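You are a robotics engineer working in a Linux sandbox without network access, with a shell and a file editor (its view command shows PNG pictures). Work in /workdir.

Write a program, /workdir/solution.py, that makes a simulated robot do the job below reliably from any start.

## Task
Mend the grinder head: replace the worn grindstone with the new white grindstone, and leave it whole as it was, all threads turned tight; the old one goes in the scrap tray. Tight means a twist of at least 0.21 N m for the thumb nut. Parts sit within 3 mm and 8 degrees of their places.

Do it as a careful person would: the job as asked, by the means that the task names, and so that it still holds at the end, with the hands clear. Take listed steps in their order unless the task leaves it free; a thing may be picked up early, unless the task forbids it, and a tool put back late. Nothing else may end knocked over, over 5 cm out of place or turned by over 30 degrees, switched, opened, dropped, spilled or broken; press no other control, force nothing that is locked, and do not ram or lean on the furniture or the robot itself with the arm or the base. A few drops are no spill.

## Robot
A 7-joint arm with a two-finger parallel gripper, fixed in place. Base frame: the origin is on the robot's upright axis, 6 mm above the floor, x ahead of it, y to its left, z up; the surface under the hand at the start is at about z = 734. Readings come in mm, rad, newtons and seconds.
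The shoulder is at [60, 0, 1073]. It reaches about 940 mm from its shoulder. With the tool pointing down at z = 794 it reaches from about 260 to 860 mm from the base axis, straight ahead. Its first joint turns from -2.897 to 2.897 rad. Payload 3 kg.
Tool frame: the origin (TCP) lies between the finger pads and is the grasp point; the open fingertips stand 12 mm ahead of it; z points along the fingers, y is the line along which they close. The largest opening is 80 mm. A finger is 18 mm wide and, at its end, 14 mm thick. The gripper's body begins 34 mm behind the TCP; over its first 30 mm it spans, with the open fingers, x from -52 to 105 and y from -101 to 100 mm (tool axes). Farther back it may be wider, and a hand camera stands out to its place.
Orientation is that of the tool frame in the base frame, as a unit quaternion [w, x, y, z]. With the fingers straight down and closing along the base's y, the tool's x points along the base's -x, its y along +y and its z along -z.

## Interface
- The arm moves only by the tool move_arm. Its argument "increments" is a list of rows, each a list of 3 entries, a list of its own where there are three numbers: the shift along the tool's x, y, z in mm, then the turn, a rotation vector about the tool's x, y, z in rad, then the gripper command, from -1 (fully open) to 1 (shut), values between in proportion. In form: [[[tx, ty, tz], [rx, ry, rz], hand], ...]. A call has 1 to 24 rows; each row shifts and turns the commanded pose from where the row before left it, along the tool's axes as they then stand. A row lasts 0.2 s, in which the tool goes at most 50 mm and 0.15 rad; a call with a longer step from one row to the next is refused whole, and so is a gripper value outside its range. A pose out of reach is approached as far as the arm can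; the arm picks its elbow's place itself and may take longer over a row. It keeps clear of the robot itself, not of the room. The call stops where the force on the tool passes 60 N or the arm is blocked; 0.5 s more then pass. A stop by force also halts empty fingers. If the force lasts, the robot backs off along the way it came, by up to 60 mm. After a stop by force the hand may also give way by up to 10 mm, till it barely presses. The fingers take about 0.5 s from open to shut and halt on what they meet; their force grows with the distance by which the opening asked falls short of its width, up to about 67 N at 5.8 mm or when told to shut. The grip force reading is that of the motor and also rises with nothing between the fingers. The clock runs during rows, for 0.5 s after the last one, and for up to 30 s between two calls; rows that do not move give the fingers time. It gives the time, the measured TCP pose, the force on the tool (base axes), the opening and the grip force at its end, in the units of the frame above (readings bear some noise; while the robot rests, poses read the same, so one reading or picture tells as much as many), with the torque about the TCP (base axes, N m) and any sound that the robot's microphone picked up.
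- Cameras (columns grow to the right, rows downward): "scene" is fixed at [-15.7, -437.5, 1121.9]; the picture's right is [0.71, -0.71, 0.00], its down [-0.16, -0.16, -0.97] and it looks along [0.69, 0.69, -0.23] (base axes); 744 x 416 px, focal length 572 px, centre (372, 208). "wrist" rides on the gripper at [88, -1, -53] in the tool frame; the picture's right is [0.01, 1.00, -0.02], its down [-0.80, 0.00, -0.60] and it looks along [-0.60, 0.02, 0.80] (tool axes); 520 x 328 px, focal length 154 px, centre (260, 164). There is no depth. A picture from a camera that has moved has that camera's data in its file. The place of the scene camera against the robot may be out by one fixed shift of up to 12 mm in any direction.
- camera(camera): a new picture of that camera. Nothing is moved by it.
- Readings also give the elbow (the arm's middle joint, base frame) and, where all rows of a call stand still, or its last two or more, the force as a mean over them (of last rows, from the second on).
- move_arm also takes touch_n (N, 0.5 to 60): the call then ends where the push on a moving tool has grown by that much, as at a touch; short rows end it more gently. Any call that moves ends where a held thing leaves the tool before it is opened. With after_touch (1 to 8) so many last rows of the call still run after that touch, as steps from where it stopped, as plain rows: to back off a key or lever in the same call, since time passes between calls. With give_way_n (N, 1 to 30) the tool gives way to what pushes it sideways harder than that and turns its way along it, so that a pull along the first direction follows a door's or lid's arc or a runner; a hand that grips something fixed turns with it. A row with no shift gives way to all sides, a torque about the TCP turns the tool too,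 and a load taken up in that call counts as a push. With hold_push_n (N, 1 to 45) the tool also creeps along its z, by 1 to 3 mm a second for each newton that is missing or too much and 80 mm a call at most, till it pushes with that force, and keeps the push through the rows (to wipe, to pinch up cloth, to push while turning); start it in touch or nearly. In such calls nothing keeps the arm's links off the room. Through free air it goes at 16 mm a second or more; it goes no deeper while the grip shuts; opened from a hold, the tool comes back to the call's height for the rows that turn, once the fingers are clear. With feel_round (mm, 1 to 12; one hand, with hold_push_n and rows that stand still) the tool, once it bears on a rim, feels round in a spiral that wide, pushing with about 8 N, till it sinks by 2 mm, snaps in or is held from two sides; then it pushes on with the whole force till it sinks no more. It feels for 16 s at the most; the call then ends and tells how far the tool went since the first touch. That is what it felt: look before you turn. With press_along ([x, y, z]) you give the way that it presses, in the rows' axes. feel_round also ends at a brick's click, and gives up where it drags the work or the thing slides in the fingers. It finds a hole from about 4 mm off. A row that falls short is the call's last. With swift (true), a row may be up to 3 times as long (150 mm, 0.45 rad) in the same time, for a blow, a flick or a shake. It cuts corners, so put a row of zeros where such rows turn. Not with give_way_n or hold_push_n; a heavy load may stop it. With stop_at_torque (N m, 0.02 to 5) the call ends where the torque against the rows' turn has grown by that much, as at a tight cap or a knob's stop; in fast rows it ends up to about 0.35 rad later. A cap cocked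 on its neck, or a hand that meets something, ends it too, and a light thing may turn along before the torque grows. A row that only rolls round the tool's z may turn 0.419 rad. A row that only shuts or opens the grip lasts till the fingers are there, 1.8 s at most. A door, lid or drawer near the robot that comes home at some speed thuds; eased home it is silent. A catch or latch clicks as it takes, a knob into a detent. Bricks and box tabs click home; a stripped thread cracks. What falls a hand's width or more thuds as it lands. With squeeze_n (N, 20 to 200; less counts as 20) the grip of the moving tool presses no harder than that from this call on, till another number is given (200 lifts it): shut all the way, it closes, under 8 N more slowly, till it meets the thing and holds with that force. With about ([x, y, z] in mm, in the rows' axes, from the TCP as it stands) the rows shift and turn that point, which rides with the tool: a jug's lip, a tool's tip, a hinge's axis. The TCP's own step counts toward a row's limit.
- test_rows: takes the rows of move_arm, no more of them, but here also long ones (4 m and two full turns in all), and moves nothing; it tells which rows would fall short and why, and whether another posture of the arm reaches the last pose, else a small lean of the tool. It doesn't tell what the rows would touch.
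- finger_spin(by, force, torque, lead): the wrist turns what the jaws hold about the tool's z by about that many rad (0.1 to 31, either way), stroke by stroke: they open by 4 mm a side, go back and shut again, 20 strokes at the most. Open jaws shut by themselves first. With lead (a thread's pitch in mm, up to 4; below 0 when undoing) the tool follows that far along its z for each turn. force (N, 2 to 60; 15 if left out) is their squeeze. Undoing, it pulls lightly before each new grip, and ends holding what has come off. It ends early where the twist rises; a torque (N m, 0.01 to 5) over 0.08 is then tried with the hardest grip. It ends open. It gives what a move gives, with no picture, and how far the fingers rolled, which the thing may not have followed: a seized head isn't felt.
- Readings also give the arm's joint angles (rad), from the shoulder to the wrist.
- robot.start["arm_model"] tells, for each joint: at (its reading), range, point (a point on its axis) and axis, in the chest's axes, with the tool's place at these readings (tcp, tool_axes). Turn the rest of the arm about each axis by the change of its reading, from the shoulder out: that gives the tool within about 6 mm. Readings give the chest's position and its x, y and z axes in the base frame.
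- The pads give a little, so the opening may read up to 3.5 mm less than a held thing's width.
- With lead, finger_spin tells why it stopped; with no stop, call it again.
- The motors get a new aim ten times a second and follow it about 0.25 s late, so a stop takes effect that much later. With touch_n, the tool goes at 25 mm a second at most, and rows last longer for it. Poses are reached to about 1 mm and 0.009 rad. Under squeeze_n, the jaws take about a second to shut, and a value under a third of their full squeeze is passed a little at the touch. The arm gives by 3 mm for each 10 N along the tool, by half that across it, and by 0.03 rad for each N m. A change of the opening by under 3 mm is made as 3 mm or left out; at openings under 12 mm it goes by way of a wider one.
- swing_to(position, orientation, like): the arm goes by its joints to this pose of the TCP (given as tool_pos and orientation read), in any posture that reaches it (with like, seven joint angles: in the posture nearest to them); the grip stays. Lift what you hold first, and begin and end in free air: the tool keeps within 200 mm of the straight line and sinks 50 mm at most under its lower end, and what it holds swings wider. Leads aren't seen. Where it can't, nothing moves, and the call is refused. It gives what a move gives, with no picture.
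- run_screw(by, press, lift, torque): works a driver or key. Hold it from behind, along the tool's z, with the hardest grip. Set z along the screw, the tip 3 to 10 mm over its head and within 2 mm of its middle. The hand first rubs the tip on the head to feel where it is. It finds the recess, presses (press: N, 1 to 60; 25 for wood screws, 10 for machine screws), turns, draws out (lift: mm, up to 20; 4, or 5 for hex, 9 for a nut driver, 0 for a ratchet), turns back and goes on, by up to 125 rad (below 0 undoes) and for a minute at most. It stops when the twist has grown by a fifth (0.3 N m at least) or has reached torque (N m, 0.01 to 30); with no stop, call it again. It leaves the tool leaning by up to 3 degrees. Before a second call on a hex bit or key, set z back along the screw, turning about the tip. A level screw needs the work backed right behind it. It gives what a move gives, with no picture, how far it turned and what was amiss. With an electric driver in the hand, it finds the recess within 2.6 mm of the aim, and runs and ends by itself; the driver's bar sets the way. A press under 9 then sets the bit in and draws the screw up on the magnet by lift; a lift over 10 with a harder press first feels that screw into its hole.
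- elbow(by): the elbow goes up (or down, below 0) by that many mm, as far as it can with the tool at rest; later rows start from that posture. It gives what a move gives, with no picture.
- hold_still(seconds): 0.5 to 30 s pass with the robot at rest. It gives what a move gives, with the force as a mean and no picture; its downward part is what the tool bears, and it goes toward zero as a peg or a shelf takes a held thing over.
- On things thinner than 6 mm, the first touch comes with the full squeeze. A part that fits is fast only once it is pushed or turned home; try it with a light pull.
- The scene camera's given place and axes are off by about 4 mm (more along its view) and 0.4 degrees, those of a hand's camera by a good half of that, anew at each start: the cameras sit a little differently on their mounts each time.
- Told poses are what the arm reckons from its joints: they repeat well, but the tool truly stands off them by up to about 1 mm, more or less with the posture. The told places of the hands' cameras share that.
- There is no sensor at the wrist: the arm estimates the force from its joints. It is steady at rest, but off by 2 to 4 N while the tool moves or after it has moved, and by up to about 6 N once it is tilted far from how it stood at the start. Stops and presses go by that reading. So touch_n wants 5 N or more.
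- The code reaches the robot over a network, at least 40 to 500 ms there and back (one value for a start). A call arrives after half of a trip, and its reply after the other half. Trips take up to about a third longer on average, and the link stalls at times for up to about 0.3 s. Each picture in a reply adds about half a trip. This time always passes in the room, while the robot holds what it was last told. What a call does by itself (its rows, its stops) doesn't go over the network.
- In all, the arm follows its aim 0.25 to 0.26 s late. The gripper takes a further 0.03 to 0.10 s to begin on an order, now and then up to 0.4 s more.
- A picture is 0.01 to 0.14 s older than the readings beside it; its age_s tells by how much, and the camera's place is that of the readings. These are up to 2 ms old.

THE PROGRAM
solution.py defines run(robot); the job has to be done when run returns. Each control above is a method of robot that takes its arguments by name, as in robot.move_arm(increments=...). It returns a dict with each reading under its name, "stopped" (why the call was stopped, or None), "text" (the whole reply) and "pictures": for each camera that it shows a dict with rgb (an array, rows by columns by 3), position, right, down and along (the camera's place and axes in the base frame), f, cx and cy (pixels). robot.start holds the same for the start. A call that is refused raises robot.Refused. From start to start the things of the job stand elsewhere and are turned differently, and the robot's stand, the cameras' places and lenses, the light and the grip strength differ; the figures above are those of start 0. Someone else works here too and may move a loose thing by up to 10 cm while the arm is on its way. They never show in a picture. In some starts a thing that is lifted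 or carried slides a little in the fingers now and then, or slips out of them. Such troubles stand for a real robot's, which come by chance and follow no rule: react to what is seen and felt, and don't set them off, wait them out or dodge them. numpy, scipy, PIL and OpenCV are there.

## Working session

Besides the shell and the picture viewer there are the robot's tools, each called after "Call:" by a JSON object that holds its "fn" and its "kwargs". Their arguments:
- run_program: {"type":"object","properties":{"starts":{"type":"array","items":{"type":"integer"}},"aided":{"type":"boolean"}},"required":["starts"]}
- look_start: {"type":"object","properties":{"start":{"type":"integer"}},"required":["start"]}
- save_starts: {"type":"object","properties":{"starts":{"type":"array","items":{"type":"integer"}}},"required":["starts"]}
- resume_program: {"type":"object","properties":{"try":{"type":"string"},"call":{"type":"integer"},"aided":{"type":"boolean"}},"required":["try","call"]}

Start 0 reads:
clock: 0.0
tool_pos: [354.0, -160.3, 1113.6]
orientation: [0.0, 0.0, 1.0, 0.0]
force: [0.0, 0.0, 0.0]
moment: [0.01, 0.0, 0.0]
finger_gap: 80.1
grasp_force: 0.1
joint angles: [-0.36, -0.716, -0.119, 2.608, -0.082, 1.246, -0.422]
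elbow: [-79.0, 42.1, 1365.1]
chest position: [0.0, 0.1, 1072.9]
chest axes: [[1.0, 0.0, 0.0], [0.0, 1.0, 0.0], [0.0, 0.0, 1.0]]
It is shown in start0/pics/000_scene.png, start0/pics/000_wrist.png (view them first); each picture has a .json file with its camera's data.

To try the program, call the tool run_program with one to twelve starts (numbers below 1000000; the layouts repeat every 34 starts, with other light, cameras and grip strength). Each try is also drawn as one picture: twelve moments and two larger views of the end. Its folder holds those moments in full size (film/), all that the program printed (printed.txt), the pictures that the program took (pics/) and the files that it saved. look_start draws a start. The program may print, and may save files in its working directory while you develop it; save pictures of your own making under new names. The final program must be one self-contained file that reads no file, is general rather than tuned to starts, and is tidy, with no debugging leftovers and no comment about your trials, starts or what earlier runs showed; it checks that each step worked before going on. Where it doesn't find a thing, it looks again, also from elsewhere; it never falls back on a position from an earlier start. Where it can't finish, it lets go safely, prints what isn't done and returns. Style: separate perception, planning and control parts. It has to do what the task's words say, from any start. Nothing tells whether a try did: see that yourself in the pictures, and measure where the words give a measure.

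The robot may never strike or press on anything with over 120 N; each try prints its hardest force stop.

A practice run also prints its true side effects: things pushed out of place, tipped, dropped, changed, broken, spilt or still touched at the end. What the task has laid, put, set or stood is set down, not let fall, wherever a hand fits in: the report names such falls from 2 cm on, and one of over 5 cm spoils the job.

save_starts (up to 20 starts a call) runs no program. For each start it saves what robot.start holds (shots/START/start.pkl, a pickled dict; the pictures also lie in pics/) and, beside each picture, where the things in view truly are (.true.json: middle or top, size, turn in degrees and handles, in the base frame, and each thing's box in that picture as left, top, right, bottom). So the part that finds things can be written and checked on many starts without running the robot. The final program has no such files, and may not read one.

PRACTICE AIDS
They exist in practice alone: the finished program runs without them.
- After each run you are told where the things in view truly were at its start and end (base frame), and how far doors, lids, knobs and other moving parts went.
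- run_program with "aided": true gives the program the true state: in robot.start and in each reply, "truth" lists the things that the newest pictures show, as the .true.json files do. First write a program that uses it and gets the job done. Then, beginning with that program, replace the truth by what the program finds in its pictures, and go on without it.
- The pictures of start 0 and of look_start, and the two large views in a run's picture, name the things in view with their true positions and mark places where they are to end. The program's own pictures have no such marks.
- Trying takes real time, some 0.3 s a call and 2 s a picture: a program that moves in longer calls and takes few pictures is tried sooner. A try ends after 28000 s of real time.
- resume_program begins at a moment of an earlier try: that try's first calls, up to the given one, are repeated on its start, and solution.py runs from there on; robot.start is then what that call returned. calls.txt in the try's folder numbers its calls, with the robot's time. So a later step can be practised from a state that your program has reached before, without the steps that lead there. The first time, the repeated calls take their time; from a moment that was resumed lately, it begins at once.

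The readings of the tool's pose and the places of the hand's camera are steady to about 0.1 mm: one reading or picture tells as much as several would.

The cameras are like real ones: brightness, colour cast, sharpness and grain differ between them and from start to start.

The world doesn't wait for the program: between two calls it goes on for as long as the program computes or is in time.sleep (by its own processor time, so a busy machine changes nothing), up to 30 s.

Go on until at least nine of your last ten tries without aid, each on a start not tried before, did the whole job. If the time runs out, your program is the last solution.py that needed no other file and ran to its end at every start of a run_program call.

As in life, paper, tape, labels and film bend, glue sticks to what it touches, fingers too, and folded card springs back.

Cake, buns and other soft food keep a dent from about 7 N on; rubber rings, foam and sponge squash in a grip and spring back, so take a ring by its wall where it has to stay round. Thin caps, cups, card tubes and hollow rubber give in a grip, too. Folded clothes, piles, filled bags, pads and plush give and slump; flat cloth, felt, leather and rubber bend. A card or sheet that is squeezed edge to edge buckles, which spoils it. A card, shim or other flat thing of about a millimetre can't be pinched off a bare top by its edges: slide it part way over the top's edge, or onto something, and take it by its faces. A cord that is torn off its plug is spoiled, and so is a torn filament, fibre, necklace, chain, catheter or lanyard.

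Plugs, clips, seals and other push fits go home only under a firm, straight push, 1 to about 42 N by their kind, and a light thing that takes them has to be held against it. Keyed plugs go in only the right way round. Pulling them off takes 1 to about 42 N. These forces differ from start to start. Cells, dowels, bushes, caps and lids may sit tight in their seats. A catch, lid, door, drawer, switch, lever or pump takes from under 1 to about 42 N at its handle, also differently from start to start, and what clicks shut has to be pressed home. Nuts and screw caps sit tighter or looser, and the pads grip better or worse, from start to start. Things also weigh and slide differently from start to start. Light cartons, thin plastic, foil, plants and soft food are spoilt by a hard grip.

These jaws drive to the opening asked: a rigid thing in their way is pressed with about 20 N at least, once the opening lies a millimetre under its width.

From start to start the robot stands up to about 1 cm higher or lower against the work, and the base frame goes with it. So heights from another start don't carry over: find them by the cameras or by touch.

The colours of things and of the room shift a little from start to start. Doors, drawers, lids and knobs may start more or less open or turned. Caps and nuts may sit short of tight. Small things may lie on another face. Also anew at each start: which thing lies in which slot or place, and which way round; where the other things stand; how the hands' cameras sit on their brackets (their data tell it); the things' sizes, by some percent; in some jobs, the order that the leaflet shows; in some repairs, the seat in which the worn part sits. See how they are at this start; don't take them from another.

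```bash
cd /workdir && ls -laR . | head -50 && cat start0/pics/*.json && nproc && python3 -V
```

```text
.:
total 16
drwxr-xr-x  4 agent agent 4096 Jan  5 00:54 .
drwxr-xr-x 22 root  root  4096 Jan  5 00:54 ..
drwxr-xr-x  2 agent agent 4096 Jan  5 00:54 pics
drwxr-xr-x  3 agent agent 4096 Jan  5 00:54 start0

./pics:
total 8
drwxr-xr-x 2 agent agent 4096 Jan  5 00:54 .
drwxr-xr-x 4 agent agent 4096 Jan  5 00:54 ..

./start0:
total 12
drwxr-xr-x 3 agent agent 4096 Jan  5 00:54 .
drwxr-xr-x 4 agent agent 4096 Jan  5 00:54 ..
drwxr-xr-x 2 agent agent 4096 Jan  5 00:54 pics

./start0/pics:
total 728
drwxr-xr-x 2 agent agent   4096 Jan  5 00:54 .
drwxr-xr-x 3 agent agent   4096 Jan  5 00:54 ..
-rw-r--r-- 1 agent agent    197 Jan  1  1970 000_scene.json
-rw-r--r-- 1 agent agent 494356 Jan  1  1970 000_scene.png
-rw-r--r-- 1 agent agent    198 Jan  1  1970 000_wrist.json
-rw-r--r-- 1 agent agent 230566 Jan  1  1970 000_wrist.png
{"position": [-15.7, -437.5, 1121.9], "right": [0.7074, -0.7068, 0.0], "down": [-0.1613, -0.1615, -0.9736], "along": [0.6882, 0.6887, -0.2282], "f": 571.5, "cx": 372.0, "cy": 208.0, "age_s": 0.063}{"position": [265.9, -161.5, 1165.9], "right": [-0.0058, 0.9998, 0.0166], "down": [0.8018, -0.0053, 0.5976], "along": [0.5975, 0.0169, -0.8017], "f": 154.2, "cx": 260.0, "cy": 164.0, "age_s": 0.023}2
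Python 3.13.15
```

View /workdir/start0/pics/000_scene.png

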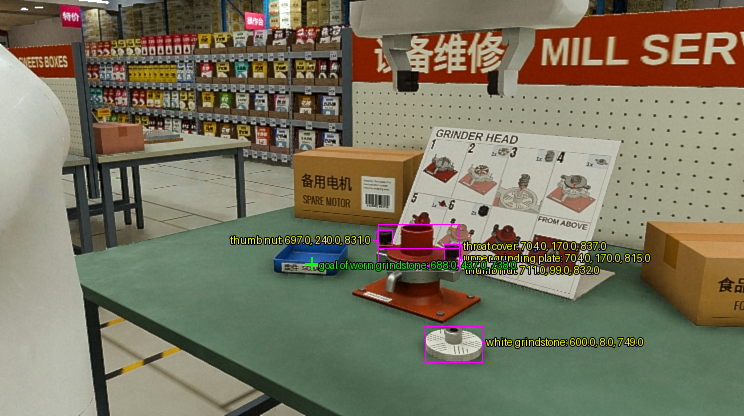

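View /workdir/start0/pics/000_wrist.png

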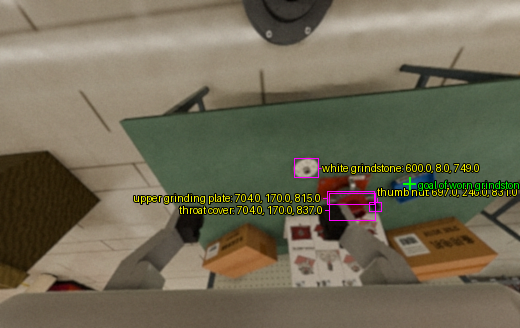

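Call:
{"fn": "save_starts", "kwargs": {"starts": [0,1,2,3,4,5,6,7,8,9,10,11,12,13,14,15,16,17,18,19]}}

```text
shots/0: start.pkl, pics/000_scene.true.json, pics/000_wrist.true.json
shots/1: start.pkl, pics/000_scene.true.json, pics/000_wrist.true.json
shots/2: start.pkl, pics/000_scene.true.json, pics/000_wrist.true.json
shots/3: start.pkl, pics/000_scene.true.json, pics/000_wrist.true.json
shots/4: start.pkl, pics/000_scene.true.json, pics/000_wrist.true.json
shots/5: start.pkl, pics/000_scene.true.json, pics/000_wrist.true.json
shots/6: start.pkl, pics/000_scene.true.json, pics/000_wrist.true.json
shots/7: start.pkl, pics/000_scene.true.json, pics/000_wrist.true.json
shots/8: start.pkl, pics/000_scene.true.json, pics/000_wrist.true.json
shots/9: start.pkl, pics/000_scene.true.json, pics/000_wrist.true.json
shots/10: start.pkl, pics/000_scene.true.json, pics/000_wrist.true.json
shots/11: start.pkl, pics/000_scene.true.json, pics/000_wrist.true.json
shots/12: start.pkl, pics/000_scene.true.json, pics/000_wrist.true.json
shots/13: start.pkl, pics/000_scene.true.json, pics/000_wrist.true.json
shots/14: start.pkl, pics/000_scene.true.json, pics/000_wrist.true.json
shots/15: start.pkl, pics/000_scene.true.json, pics/000_wrist.true.json
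shots/16: start.pkl, pics/000_scene.true.json, pics/000_wrist.true.json
shots/17: start.pkl, pics/000_scene.true.json, pics/000_wrist.true.json
shots/18: start.pkl, pics/000_scene.true.json, pics/000_wrist.true.json
shots/19: start.pkl, pics/000_scene.true.json, pics/000_wrist.true.json
```

```bash
cd /workdir && ls -R shots/0; for f in shots/0/pics/*.true.json; do echo $f; cat $f; echo; done
```

```text
shots/0:
pics
start.pkl

shots/0/pics:
000_scene.json
000_scene.png
000_scene.true.json
000_wrist.json
000_wrist.png
000_wrist.true.json
shots/0/pics/000_scene.true.json
{"time_s": 0.0, "things": [{"name": "white grindstone", "centre": [600.0, 8.0, 749.0], "size": [80.0, 80.0, 29.0], "yaw": 161.0, "tilt": 0, "foot_top_z": [734.0, 763.0], "box": [425, 326, 482, 362]}, {"name": "upper grinding plate", "centre": [704.0, 170.0, 815.0], "size": [164.0, 103.0, 30.0], "yaw": -84.0, "tilt": 0, "foot_top_z": [800.0, 830.0], "box": [378, 248, 459, 271]}, {"name": "throat cover", "centre": [704.0, 170.0, 837.0], "size": [164.0, 103.0, 50.0], "yaw": -84.0, "tilt": 0, "foot_top_z": [813.0, 862.0], "box": [378, 224, 459, 266]}, {"name": "thumb nut", "centre": [697.0, 240.0, 831.0], "size": [30.0, 30.0, 21.0], "yaw": 107.0, "tilt": 0, "foot_top_z": [821.0, 842.0], "box": [377, 230, 392, 245]}, {"name": "thumb nut", "centre": [711.0, 99.0, 832.0], "size": [30.0, 30.0, 21.0], "yaw": -29.0, "tilt": 0, "foot_top_z": [821.0, 843.0], "box": [444, 244, 461, 261]}, {"name": "millhead scrap", "top": [688.0, 437.0, 738.0], "size": [121.0, 121.0], "yaw": -54.0}]}
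shots/0/pics/000_wrist.true.json
{"time_s": 0.0, "things": [{"name": "white grindstone", "centre": [600.0, 8.0, 749.0], "size": [80.0, 80.0, 29.0], "yaw": 161.0, "tilt": 0, "foot_top_z": [734.0, 763.0], "box": [294, 158, 318, 177]}, {"name": "upper grinding plate", "centre": [704.0, 170.0, 815.0], "size": [164.0, 103.0, 30.0], "yaw": -84.0, "tilt": 0, "foot_top_z": [800.0, 830.0], "box": [327, 191, 374, 204]}, {"name": "throat cover", "centre": [704.0, 170.0, 837.0], "size": [164.0, 103.0, 50.0], "yaw": -84.0, "tilt": 0, "foot_top_z": [813.0, 862.0], "box": [329, 193, 375, 220]}, {"name": "thumb nut", "centre": [697.0, 240.0, 831.0], "size": [30.0, 30.0, 21.0], "yaw": 107.0, "tilt": 0, "foot_top_z": [821.0, 842.0], "box": [369, 202, 381, 211]}, {"name": "thumb nut", "centre": [711.0, 99.0, 832.0], "size": [30.0, 30.0, 21.0], "yaw": -29.0, "tilt": 0, "foot_top_z": [821.0, 843.0]}, {"name": "millhead scrap", "top": [688.0, 437.0, 738.0], "size": [121.0, 121.0], "yaw": -54.0}]}
```

```bash
cd /workdir && python3 -c "
import pickle,json
import numpy as np
d=pickle.load(open('shots/0/start.pkl','rb'))
for k,v in d.items():
    if k!='pictures': print(k,v)
print({k:{a:(b.shape if hasattr(b,'shape') else b) for a,b in v.items()} for k,v in d['pictures'].items()})
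for s in range(20):
    d=pickle.load(open(f'shots/{s}/start.pkl','rb'))
    print('==',s,d['tool_pos'],d['orientation'],d['pictures']['scene']['position'],d['pictures']['scene']['along'],d['pictures']['scene']['f'],d['pictures']['wrist']['f'])
    for t in json.load(open(f'shots/{s}/pics/000_scene.true.json'))['things']:
        print('   ',t['name'],t.get('centre',t.get('top')),t['size'],t['yaw'],t.get('tilt'),t.get('foot_top_z'))
"
python3 -c "
from PIL import Image
for k in range(0,20,6):
    W=Image.new('RGB',(744*2,416*3))
    for i in range(6):
        if k+i<20: W.paste(Image.open(f'/workdir/shots/{k+i}/pics/000_scene.png'),((i%2)*744,(i//2)*416))
    W.save(f'/workdir/pics/m{k}.png')
im=Image.open('/workdir/shots/0/pics/000_scene.png').crop((260,110,640,380)).resize((1520,1080),Image.LANCZOS).save('/workdir/pics/z0.png')
"
```

```text
stopped None
text clock: 0.0
tool_pos: [354.0, -160.3, 1113.6]
orientation: [0.0, 0.0, 1.0, 0.0]
force: [0.0, 0.0, 0.0]
moment: [0.01, 0.0, 0.0]
finger_gap: 80.1
grasp_force: 0.1
joint angles: [-0.36, -0.716, -0.119, 2.608, -0.082, 1.246, -0.422]
elbow: [-79.0, 42.1, 1365.1]
chest position: [0.0, 0.1, 1072.9]
chest axes: [[1.0, 0.0, 0.0], [0.0, 1.0, 0.0], [0.0, 0.0, 1.0]]
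clock 0.0
tool_pos [354.0, -160.3, 1113.6]
orientation [0.0, 0.0, 1.0, 0.0]
force [0.0, 0.0, 0.0]
moment [0.01, 0.0, 0.0]
finger_gap 80.1
grasp_force 0.1
joint angles [-0.36, -0.716, -0.119, 2.608, -0.082, 1.246, -0.422]
elbow [-79.0, 42.1, 1365.1]
chest position [0.0, 0.1, 1072.9]
chest axes [[1.0, 0.0, 0.0], [0.0, 1.0, 0.0], [0.0, 0.0, 1.0]]
arm_model {'at': [-0.35989, -0.71471, -0.11816, 2.60822, -0.08116, 1.24582, -0.42272], 'range': [[-2.86234, 2.86234], [-1.72788, 1.72788], [-2.86234, 2.86234], [0.10472, 3.03687], [-2.86234, 2.86234], [-0.57596, 3.12414], [-3.64774, 2.07694]], 'point': [[60.0, 0.0, 0.0], [60.0, 0.0, 0.0], [-133.8, 72.9, 238.7], [-79.3, 42.1, 292.4], [273.6, -124.3, 247.6], [273.6, -124.3, 247.6], [353.9, -160.4, 140.6]], 'axis': [[0.0, 0.0, 1.0], [0.3522, 0.9359, 0.0], [-0.6134, 0.2308, 0.7553], [0.4331, 0.8981, 0.0772], [0.864, -0.3892, -0.3194], [0.4108, 0.9117, 0.0003], [0.0, 0.0004, -1.0]], 'slides': [False, False, False, False, False, False, False], 'tcp': [353.9, -160.4, 40.6], 'tool_axes': [[-1.0, 0.0005, 0.0], [0.0005, 1.0, 0.0004], [0.0, 0.0004, -1.0]]}
{'scene': {'position': (3,), 'right': (3,), 'down': (3,), 'along': (3,), 'f': 571.5, 'cx': 372.0, 'cy': 208.0, 'age_s': 0.063, 'rgb': (416, 744, 3)}, 'wrist': {'position': (3,), 'right': (3,), 'down': (3,), 'along': (3,), 'f': 154.2, 'cx': 260.0, 'cy': 164.0, 'age_s': 0.023, 'rgb': (328, 520, 3)}}
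== 0 [354.0, -160.3, 1113.6] [0.0, 0.0, 1.0, 0.0] [ -15.7 -437.5 1121.9] [ 0.6882  0.6887 -0.2282] 571.5 154.2
    white grindstone [600.0, 8.0, 749.0] [80.0, 80.0, 29.0] 161.0 0 [734.0, 763.0]
    upper grinding plate [704.0, 170.0, 815.0] [164.0, 103.0, 30.0] -84.0 0 [800.0, 830.0]
    throat cover [704.0, 170.0, 837.0] [164.0, 103.0, 50.0] -84.0 0 [813.0, 862.0]
    thumb nut [697.0, 240.0, 831.0] [30.0, 30.0, 21.0] 107.0 0 [821.0, 842.0]
    thumb nut [711.0, 99.0, 832.0] [30.0, 30.0, 21.0] -29.0 0 [821.0, 843.0]
    millhead scrap [688.0, 437.0, 738.0] [121.0, 121.0] -54.0 None None
== 1 [329.3, 355.7, 1098.3] [0.0, 0.0, 1.0, 0.0] [ -87.8 -854.9 1210.5] [ 0.5939  0.7717 -0.2275] 571.5 156.3
    white grindstone [629.0, -8.0, 750.0] [82.0, 82.0, 29.0] -81.0 0 [735.0, 765.0]
    upper grinding plate [804.0, 18.0, 818.0] [168.0, 106.0, 30.0] -94.0 0 [803.0, 833.0]
    throat cover [804.0, 18.0, 841.0] [168.0, 106.0, 51.0] -94.0 0 [816.0, 867.0]
    thumb nut [809.0, 90.0, 836.0] [30.0, 30.0, 22.0] 9.0 0 [825.0, 847.0]
    thumb nut [798.0, -54.0, 834.0] [30.0, 30.0, 22.0] -94.0 0 [823.0, 845.0]
    millhead scrap [793.0, 246.0, 740.0] [118.0, 118.0] -83.0 None None
== 2 [421.0, 240.8, 1080.3] [0.0, 0.001, 1.0, 0.0] [ 735.7 -162.8 1144.2] [-0.3461  0.8872 -0.3051] 526.6 128.3
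    white grindstone [567.0, 431.0, 745.0] [81.0, 81.0, 29.0] 9.0 0 [730.0, 759.0]
    feed auger [498.0, 650.0, 830.0] [28.0, 28.0, 35.0] -40.0 0 [813.0, 848.0]
    upper grinding plate [498.0, 650.0, 812.0] [165.0, 104.0, 30.0] -40.0 0 [797.0, 827.0]
    throat cover [498.0, 650.0, 834.0] [165.0, 104.0, 50.0] -40.0 0 [809.0, 859.0]
    thumb nut [443.0, 696.0, 828.0] [30.0, 30.0, 21.0] 143.0 0 [817.0, 839.0]
    thumb nut [552.0, 605.0, 827.0] [30.0, 30.0, 21.0] -40.0 0 [817.0, 838.0]
    millhead scrap [317.0, 730.0, 734.0] [125.0, 125.0] -21.0 None None
== 3 [362.5, 322.3, 1052.3] [0.0, 0.001, 1.0, 0.0] [-101.4  978.4 1279.3] [ 0.7442 -0.4896 -0.4545] 517.2 151.5
    white grindstone [612.0, 345.0, 757.0] [81.0, 81.0, 29.0] -12.0 0 [743.0, 772.0]
    feed auger [559.0, 575.0, 844.0] [29.0, 29.0, 35.0] -51.0 0 [826.0, 861.0]
    upper grinding plate [559.0, 575.0, 825.0] [167.0, 105.0, 30.0] -51.0 0 [810.0, 840.0]
    throat cover [559.0, 575.0, 848.0] [167.0, 105.0, 50.0] -51.0 0 [822.0, 873.0]
    thumb nut [514.0, 631.0, 841.0] [30.0, 30.0, 21.0] -51.0 0 [830.0, 851.0]
    thumb nut [604.0, 518.0, 843.0] [30.0, 30.0, 21.0] -170.0 0 [832.0, 853.0]
    millhead scrap [435.0, 741.0, 747.0] [117.0, 117.0] -72.0 None None
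== 4 [375.4, 139.0, 1062.3] [0.0, 0.0, 1.0, 0.0] [ 632.7 -268.4 1195. ] [-0.2913  0.9086 -0.2992] 571.5 145.9
    white grindstone [330.0, 445.0, 751.0] [81.0, 81.0, 29.0] -6.0 0 [737.0, 766.0]
    feed auger [457.0, 528.0, 837.0] [28.0, 28.0, 35.0] -41.0 0 [819.0, 854.0]
    upper grinding plate [457.0, 528.0, 818.0] [165.0, 104.0, 30.0] -41.0 0 [803.0, 833.0]
    throat cover [457.0, 528.0, 841.0] [165.0, 104.0, 50.0] -41.0 0 [816.0, 865.0]
    thumb nut [403.0, 574.0, 835.0] [30.0, 30.0, 21.0] 73.0 0 [825.0, 846.0]
    thumb nut [511.0, 481.0, 834.0] [30.0, 30.0, 21.0] -41.0 0 [823.0, 844.0]
    millhead scrap [279.0, 606.0, 741.0] [131.0, 131.0] -32.0 None None
== 5 [302.1, 471.4, 1100.3] [0.0, 0.0, 1.0, 0.0] [-346.4  749.3 1140.1] [ 0.9452 -0.1485 -0.2909] 524.0 128.8
    white grindstone [561.0, 476.0, 753.0] [81.0, 81.0, 29.0] -13.0 0 [738.0, 767.0]
    feed auger [409.0, 619.0, 839.0] [29.0, 29.0, 35.0] -42.0 0 [822.0, 856.0]
    upper grinding plate [409.0, 619.0, 820.0] [167.0, 105.0, 30.0] -42.0 0 [805.0, 835.0]
    throat cover [409.0, 619.0, 843.0] [167.0, 105.0, 50.0] -42.0 0 [818.0, 868.0]
    thumb nut [356.0, 667.0, 838.0] [30.0, 30.0, 21.0] -111.0 0 [828.0, 849.0]
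    thumb nut [462.0, 570.0, 836.0] [30.0, 30.0, 21.0] -42.0 0 [825.0, 847.0]
    millhead scrap [276.0, 749.0, 742.0] [130.0, 130.0] -30.0 None None
== 6 [265.9, 402.0, 1055.6] [0.0, 0.0, 1.0, 0.0] [-138.7  945.3 1156.7] [ 0.7956 -0.5269 -0.2991] 556.9 145.6
    white grindstone [619.0, 314.0, 751.0] [79.0, 79.0, 28.0] -38.0 0 [736.0, 765.0]
    upper grinding plate [619.0, 488.0, 816.0] [162.0, 102.0, 29.0] -51.0 0 [801.0, 831.0]
    throat cover [619.0, 488.0, 838.0] [162.0, 102.0, 49.0] -51.0 0 [814.0, 863.0]
    thumb nut [576.0, 542.0, 832.0] [29.0, 29.0, 21.0] -51.0 0 [821.0, 842.0]
    thumb nut [663.0, 433.0, 832.0] [29.0, 29.0, 21.0] -51.0 0 [821.0, 842.0]
    millhead scrap [418.0, 605.0, 741.0] [117.0, 117.0] -43.0 None None
    scrap tray [418.0, 605.0, 752.0] [123.0, 123.0, 31.0] -43.0 0 [736.0, 768.0]
== 7 [-24.6, 417.2, 1149.2] [0.0, 0.0, 1.0, 0.0] [-493.1  715.3 1151.8] [ 0.9464 -0.1917 -0.26  ] 571.5 156.3
    white grindstone [256.0, 712.0, 750.0] [83.0, 83.0, 30.0] -120.0 0 [735.0, 765.0]
    upper grinding plate [338.0, 566.0, 819.0] [171.0, 107.0, 31.0] -47.0 0 [804.0, 834.0]
    throat cover [338.0, 566.0, 842.0] [171.0, 107.0, 52.0] -47.0 0 [816.0, 868.0]
    thumb nut [288.0, 619.0, 836.0] [31.0, 31.0, 22.0] -107.0 0 [825.0, 847.0]
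    thumb nut [388.0, 512.0, 835.0] [31.0, 31.0, 22.0] -47.0 0 [824.0, 846.0]
    millhead scrap [564.0, 585.0, 739.0] [117.0, 117.0] -44.0 None None
== 8 [395.5, 109.1, 1098.4] [0.0, 0.0, 1.0, 0.0] [ 452.8 -361.5 1098.2] [ 0.0517  0.9771 -0.2063] 571.5 137.5
    white grindstone [533.0, 321.0, 761.0] [78.0, 78.0, 28.0] -62.0 0 [748.0, 775.0]
    upper grinding plate [575.0, 500.0, 826.0] [159.0, 100.0, 29.0] -50.0 0 [811.0, 840.0]
    throat cover [575.0, 500.0, 847.0] [159.0, 100.0, 48.0] -50.0 0 [823.0, 871.0]
    thumb nut [531.0, 553.0, 841.0] [29.0, 29.0, 20.0] -50.0 0 [831.0, 851.0]
    thumb nut [619.0, 448.0, 841.0] [29.0, 29.0, 20.0] 32.0 0 [831.0, 851.0]
    millhead scrap [408.0, 565.0, 752.0] [120.0, 120.0] -48.0 None None
== 9 [441.8, 296.2, 1117.8] [0.0, 0.0, 1.0, 0.0] [-447.6  900.3 1336.1] [ 0.8707 -0.3406 -0.3548] 571.5 130.6
    white grindstone [750.0, 302.0, 764.0] [84.0, 84.0, 30.0] -64.0 0 [749.0, 779.0]
    feed auger [622.0, 491.0, 852.0] [30.0, 30.0, 36.0] -50.0 0 [835.0, 870.0]
    upper grinding plate [622.0, 491.0, 833.0] [172.0, 108.0, 31.0] -50.0 0 [818.0, 849.0]
    throat cover [622.0, 491.0, 856.0] [172.0, 108.0, 52.0] -50.0 0 [831.0, 882.0]
    thumb nut [574.0, 548.0, 852.0] [31.0, 31.0, 22.0] -72.0 0 [841.0, 863.0]
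    thumb nut [669.0, 435.0, 849.0] [31.0, 31.0, 22.0] -50.0 0 [838.0, 860.0]
    millhead scrap [510.0, 708.0, 753.0] [127.0, 127.0] -86.0 None None
== 10 [266.3, 405.4, 1154.5] [0.0, -0.001, 1.0, 0.0] [ 364.4 -298.7 1123.1] [ 0.108   0.9599 -0.2586] 539.7 158.5
    white grindstone [622.0, 306.0, 759.0] [81.0, 81.0, 29.0] -178.0 0 [745.0, 774.0]
    feed auger [504.0, 554.0, 845.0] [29.0, 29.0, 35.0] -43.0 0 [828.0, 862.0]
    upper grinding plate [504.0, 554.0, 826.0] [166.0, 104.0, 30.0] -43.0 0 [811.0, 841.0]
    throat cover [504.0, 554.0, 849.0] [166.0, 104.0, 50.0] -43.0 0 [824.0, 874.0]
    thumb nut [452.0, 603.0, 842.0] [30.0, 30.0, 21.0] -43.0 0 [831.0, 853.0]
    thumb nut [556.0, 505.0, 843.0] [30.0, 30.0, 21.0] -73.0 0 [832.0, 854.0]
    millhead scrap [400.0, 730.0, 749.0] [115.0, 115.0] -49.0 None None
== 11 [359.8, 325.3, 1105.6] [-0.001, 0.001, 1.0, 0.0] [ 766.2 -659.  1285.5] [-0.2253  0.9257 -0.3039] 571.5 153.2
    white grindstone [486.0, 270.0, 759.0] [81.0, 81.0, 29.0] -136.0 0 [744.0, 773.0]
    feed auger [531.0, 510.0, 844.0] [29.0, 29.0, 35.0] -50.0 0 [827.0, 862.0]
    upper grinding plate [531.0, 510.0, 826.0] [166.0, 104.0, 30.0] -50.0 0 [811.0, 841.0]
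    throat cover [531.0, 510.0, 848.0] [166.0, 104.0, 50.0] -50.0 0 [823.0, 873.0]
    thumb nut [485.0, 565.0, 841.0] [30.0, 30.0, 21.0] -50.0 0 [831.0, 852.0]
    thumb nut [576.0, 455.0, 841.0] [30.0, 30.0, 21.0] -50.0 0 [831.0, 852.0]
    millhead scrap [401.0, 637.0, 748.0] [118.0, 118.0] -61.0 None None
== 12 [361.9, 137.0, 1148.9] [0.0, -0.001, 1.0, -0.002] [ 707.1 -379.9 1158.2] [-0.2776  0.9049 -0.3225] 526.9 142.2
    white grindstone [699.0, 249.0, 747.0] [84.0, 84.0, 30.0] 15.0 0 [732.0, 762.0]
    feed auger [559.0, 426.0, 836.0] [30.0, 30.0, 36.0] -50.0 0 [818.0, 854.0]
    upper grinding plate [559.0, 426.0, 817.0] [172.0, 108.0, 31.0] -50.0 0 [801.0, 832.0]
    throat cover [559.0, 426.0, 840.0] [172.0, 108.0, 52.0] -50.0 0 [814.0, 866.0]
    thumb nut [512.0, 483.0, 835.0] [31.0, 31.0, 22.0] 111.0 0 [824.0, 846.0]
    thumb nut [606.0, 369.0, 833.0] [31.0, 31.0, 22.0] -50.0 0 [822.0, 844.0]
    millhead scrap [326.0, 505.0, 736.0] [116.0, 116.0] -49.0 None None
== 13 [197.3, 471.0, 1104.8] [0.0, 0.0, 1.0, 0.0] [-602.8  870.1 1242.7] [ 0.9244 -0.2658 -0.2735] 571.5 130.1
    white grindstone [610.0, 402.0, 760.0] [81.0, 81.0, 29.0] -10.0 0 [746.0, 775.0]
    upper grinding plate [570.0, 601.0, 827.0] [166.0, 104.0, 30.0] -44.0 0 [812.0, 842.0]
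    throat cover [570.0, 601.0, 850.0] [166.0, 104.0, 50.0] -44.0 0 [825.0, 875.0]
    thumb nut [519.0, 651.0, 843.0] [30.0, 30.0, 21.0] -44.0 0 [832.0, 854.0]
    thumb nut [621.0, 551.0, 843.0] [30.0, 30.0, 21.0] -44.0 0 [832.0, 854.0]
    millhead scrap [344.0, 638.0, 750.0] [120.0, 120.0] -40.0 None None
    scrap tray [344.0, 638.0, 762.0] [126.0, 126.0, 32.0] -40.0 0 [746.0, 778.0]
== 14 [396.3, 250.7, 1045.9] [0.001, 0.0, 1.0, 0.0] [-628.9  440.9 1117.8] [ 0.9833  0.0587 -0.1724] 571.5 147.3
    white grindstone [350.0, 676.0, 749.0] [83.0, 83.0, 30.0] 149.0 0 [734.0, 764.0]
    feed auger [478.0, 532.0, 837.0] [29.0, 29.0, 36.0] -43.0 0 [819.0, 854.0]
    upper grinding plate [478.0, 532.0, 817.0] [170.0, 107.0, 31.0] -43.0 0 [802.0, 833.0]
    throat cover [478.0, 532.0, 841.0] [170.0, 107.0, 51.0] -43.0 0 [815.0, 866.0]
    thumb nut [425.0, 582.0, 836.0] [31.0, 31.0, 22.0] -66.0 0 [825.0, 847.0]
    thumb nut [532.0, 483.0, 834.0] [31.0, 31.0, 22.0] -43.0 0 [823.0, 845.0]
    millhead scrap [637.0, 448.0, 738.0] [119.0, 119.0] -36.0 None None
    scrap tray [637.0, 448.0, 750.0] [125.0, 125.0, 31.0] -36.0 0 [734.0, 765.0]
== 15 [389.7, 128.9, 1068.5] [0.0, -0.001, 1.0, 0.0] [ 406.3 -434.2 1141.7] [-0.0466  0.962  -0.2689] 571.5 153.6
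    white grindstone [322.0, 257.0, 752.0] [84.0, 84.0, 30.0] -98.0 0 [737.0, 767.0]
    feed auger [495.0, 489.0, 840.0] [29.0, 29.0, 36.0] -52.0 0 [822.0, 858.0]
    upper grinding plate [495.0, 489.0, 821.0] [171.0, 108.0, 31.0] -52.0 0 [805.0, 836.0]
    throat cover [495.0, 489.0, 844.0] [171.0, 108.0, 52.0] -52.0 0 [818.0, 870.0]
    thumb nut [450.0, 547.0, 838.0] [31.0, 31.0, 22.0] -88.0 0 [827.0, 849.0]
    thumb nut [541.0, 431.0, 837.0] [31.0, 31.0, 22.0] -52.0 0 [826.0, 848.0]
    millhead scrap [315.0, 688.0, 740.0] [116.0, 116.0] -73.0 None None
== 16 [499.3, 224.5, 1121.4] [-0.001, 0.001, 1.0, 0.0] [-310.7  569.8 1065.5] [ 0.9835 -0.0622 -0.17  ] 571.5 142.8
    white grindstone [591.0, 386.0, 746.0] [80.0, 80.0, 29.0] -36.0 0 [731.0, 760.0]
    feed auger [537.0, 595.0, 830.0] [28.0, 28.0, 34.0] -51.0 0 [813.0, 848.0]
    upper grinding plate [537.0, 595.0, 812.0] [164.0, 103.0, 30.0] -51.0 0 [797.0, 827.0]
    throat cover [537.0, 595.0, 834.0] [164.0, 103.0, 50.0] -51.0 0 [809.0, 859.0]
    thumb nut [492.0, 650.0, 830.0] [30.0, 30.0, 21.0] -112.0 0 [819.0, 840.0]
    thumb nut [581.0, 540.0, 829.0] [30.0, 30.0, 21.0] 97.0 0 [819.0, 840.0]
    millhead scrap [460.0, 776.0, 735.0] [117.0, 117.0] -60.0 None None
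== 17 [338.3, 347.8, 1102.8] [0.0, 0.0, 1.0, 0.0] [ 309.  -413.3 1233.2] [ 0.0829  0.9252 -0.3702] 554.8 158.4
    white grindstone [460.0, 218.0, 762.0] [80.0, 80.0, 29.0] -159.0 0 [747.0, 776.0]
    feed auger [529.0, 436.0, 846.0] [28.0, 28.0, 34.0] -50.0 0 [829.0, 863.0]
    upper grinding plate [529.0, 436.0, 828.0] [164.0, 103.0, 30.0] -50.0 0 [813.0, 843.0]
    throat cover [529.0, 436.0, 850.0] [164.0, 103.0, 50.0] -50.0 0 [825.0, 875.0]
    thumb nut [483.0, 490.0, 845.0] [30.0, 30.0, 21.0] -64.0 0 [834.0, 855.0]
    thumb nut [574.0, 382.0, 844.0] [30.0, 30.0, 21.0] 92.0 0 [833.0, 854.0]
    millhead scrap [364.0, 371.0, 751.0] [126.0, 126.0] -78.0 None None
    scrap tray [364.0, 371.0, 763.0] [133.0, 133.0, 31.0] -78.0 0 [747.0, 778.0]
== 18 [478.0, 84.8, 1159.6] [0.002, 0.0, 1.0, -0.001] [ 472.1 -383.6 1137.8] [-0.1391  0.9654 -0.2205] 571.5 161.5
    white grindstone [539.0, 427.0, 761.0] [81.0, 81.0, 29.0] -72.0 0 [746.0, 775.0]
    feed auger [420.0, 574.0, 846.0] [28.0, 28.0, 35.0] -41.0 0 [829.0, 864.0]
    upper grinding plate [420.0, 574.0, 828.0] [165.0, 104.0, 30.0] -41.0 0 [813.0, 843.0]
    throat cover [420.0, 574.0, 850.0] [165.0, 104.0, 50.0] -41.0 0 [825.0, 875.0]
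    thumb nut [366.0, 620.0, 844.0] [30.0, 30.0, 21.0] 176.0 0 [834.0, 855.0]
    thumb nut [474.0, 527.0, 846.0] [30.0, 30.0, 21.0] -54.0 0 [835.0, 856.0]
    millhead scrap [231.0, 666.0, 751.0] [131.0, 131.0] -37.0 None None
== 19 [239.4, 452.9, 1131.6] [0.0, 0.0, 1.0, -0.001] [ 680.3 -229.7 1132.1] [-0.2668  0.9195 -0.2887] 528.9 134.3
    white grindstone [539.0, 366.0, 749.0] [78.0, 78.0, 28.0] 95.0 0 [735.0, 763.0]
    upper grinding plate [539.0, 584.0, 814.0] [160.0, 101.0, 29.0] -43.0 0 [799.0, 828.0]
    throat cover [539.0, 584.0, 836.0] [160.0, 101.0, 49.0] -43.0 0 [811.0, 860.0]
    thumb nut [488.0, 631.0, 831.0] [29.0, 29.0, 21.0] -91.0 0 [821.0, 841.0]
    thumb nut [589.0, 537.0, 829.0] [29.0, 29.0, 21.0] -43.0 0 [819.0, 839.0]
    millhead scrap [405.0, 725.0, 739.0] [120.0, 120.0] -44.0 None None
```

View /workdir/pics/z0.png

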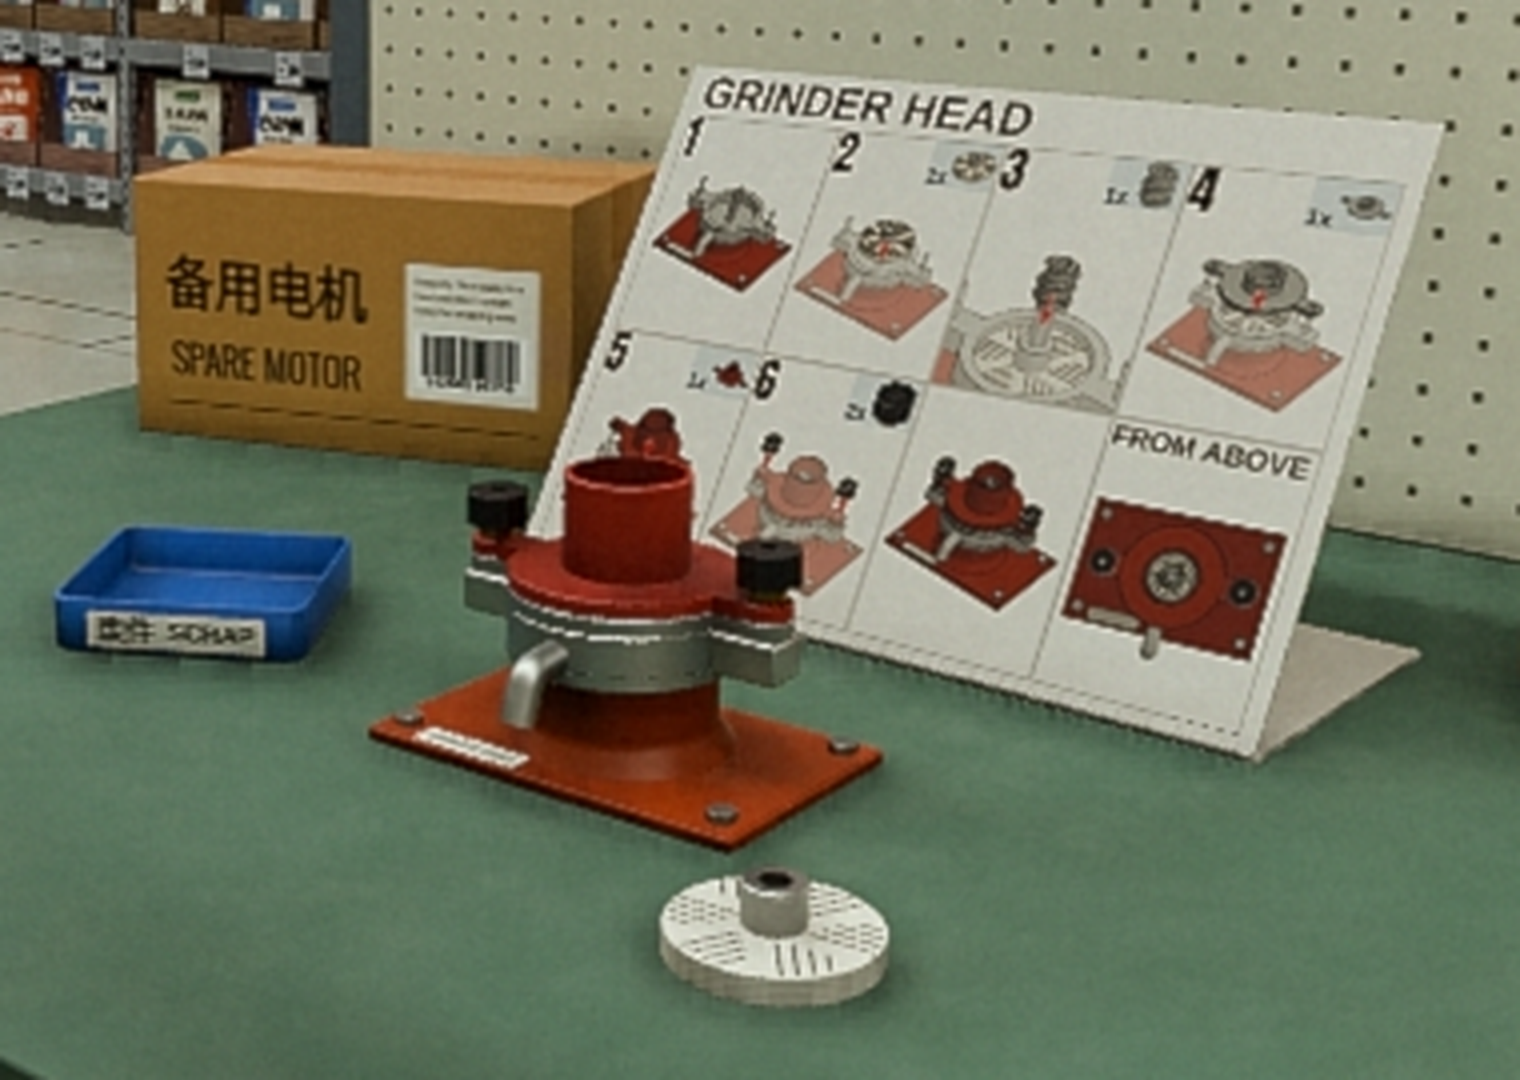

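View /workdir/pics/m0.png

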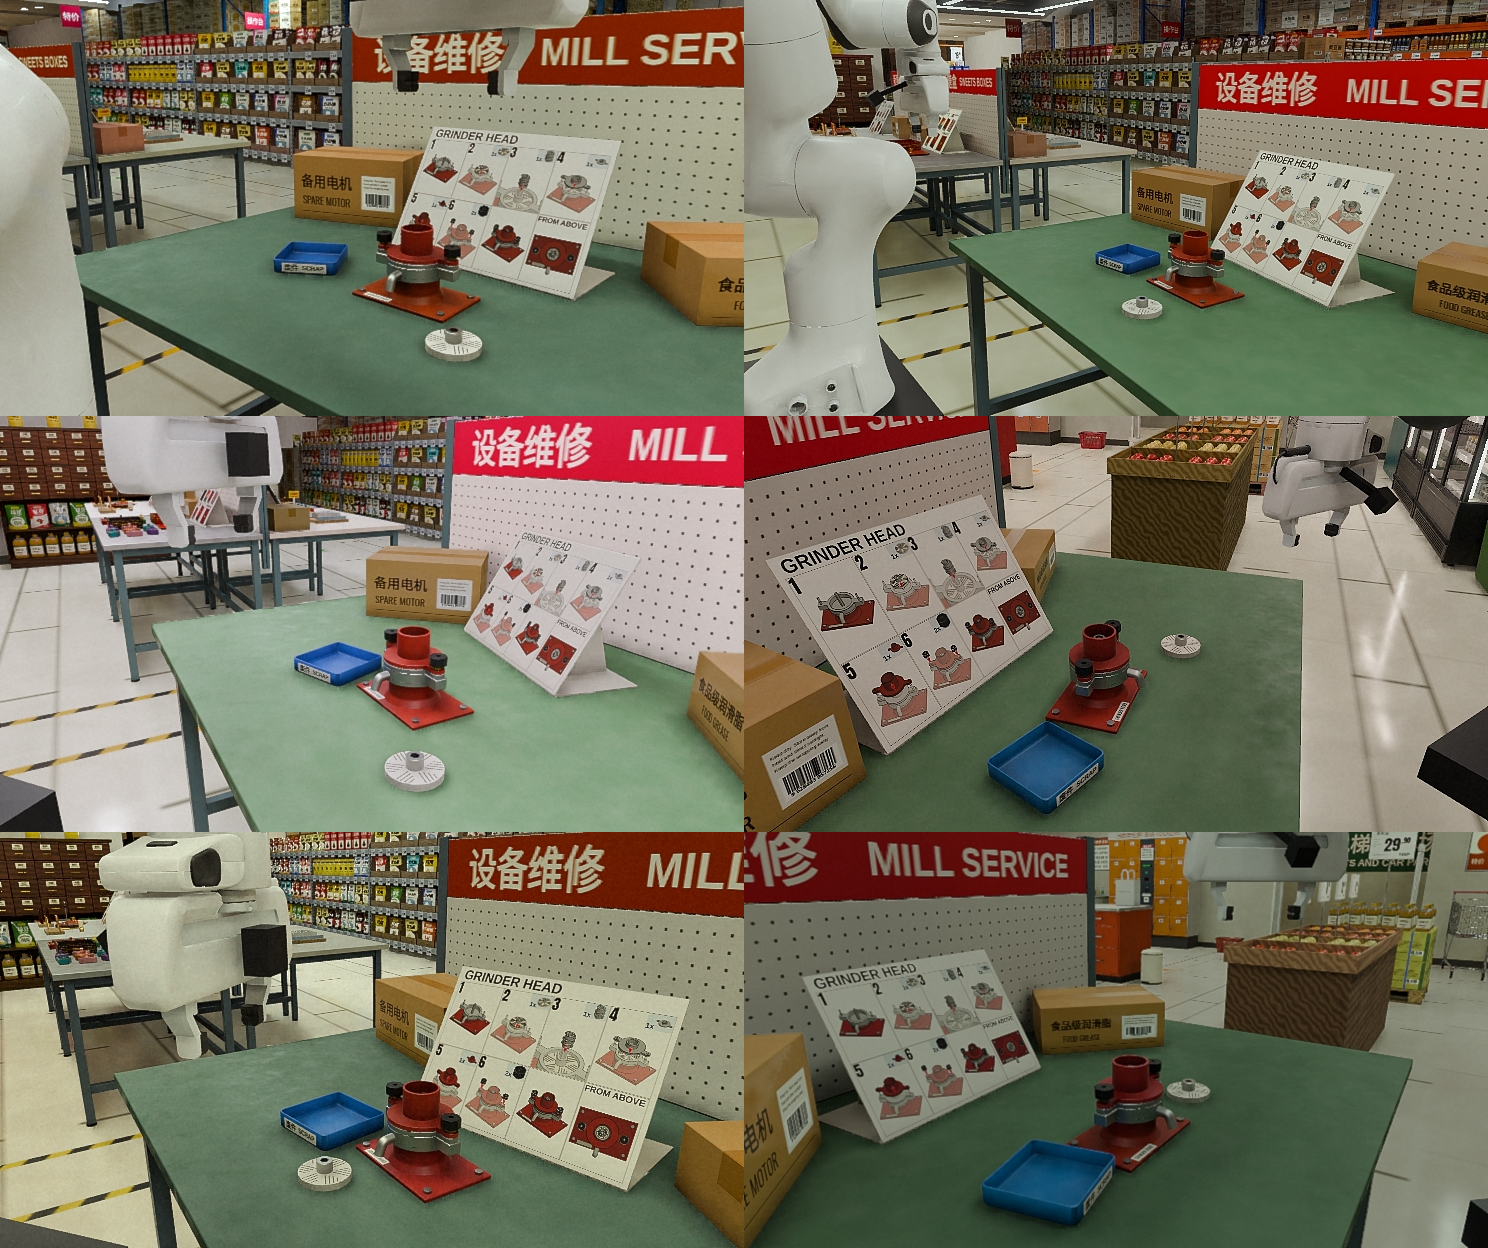

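Call:
{"fn": "save_starts", "kwargs": {"starts": [20,21,22,23,24,25,26,27,28,29,30,31,32,33]}}

```text
shots/20: start.pkl, pics/000_scene.true.json, pics/000_wrist.true.json
shots/21: start.pkl, pics/000_scene.true.json, pics/000_wrist.true.json
shots/22: start.pkl, pics/000_scene.true.json, pics/000_wrist.true.json
shots/23: start.pkl, pics/000_scene.true.json, pics/000_wrist.true.json
shots/24: start.pkl, pics/000_scene.true.json, pics/000_wrist.true.json
shots/25: start.pkl, pics/000_scene.true.json, pics/000_wrist.true.json
shots/26: start.pkl, pics/000_scene.true.json, pics/000_wrist.true.json
shots/27: start.pkl, pics/000_scene.true.json, pics/000_wrist.true.json
shots/28: start.pkl, pics/000_scene.true.json, pics/000_wrist.true.json
shots/29: start.pkl, pics/000_scene.true.json, pics/000_wrist.true.json
shots/30: start.pkl, pics/000_scene.true.json, pics/000_wrist.true.json
shots/31: start.pkl, pics/000_scene.true.json, pics/000_wrist.true.json
shots/32: start.pkl, pics/000_scene.true.json, pics/000_wrist.true.json
shots/33: start.pkl, pics/000_scene.true.json, pics/000_wrist.true.json
```

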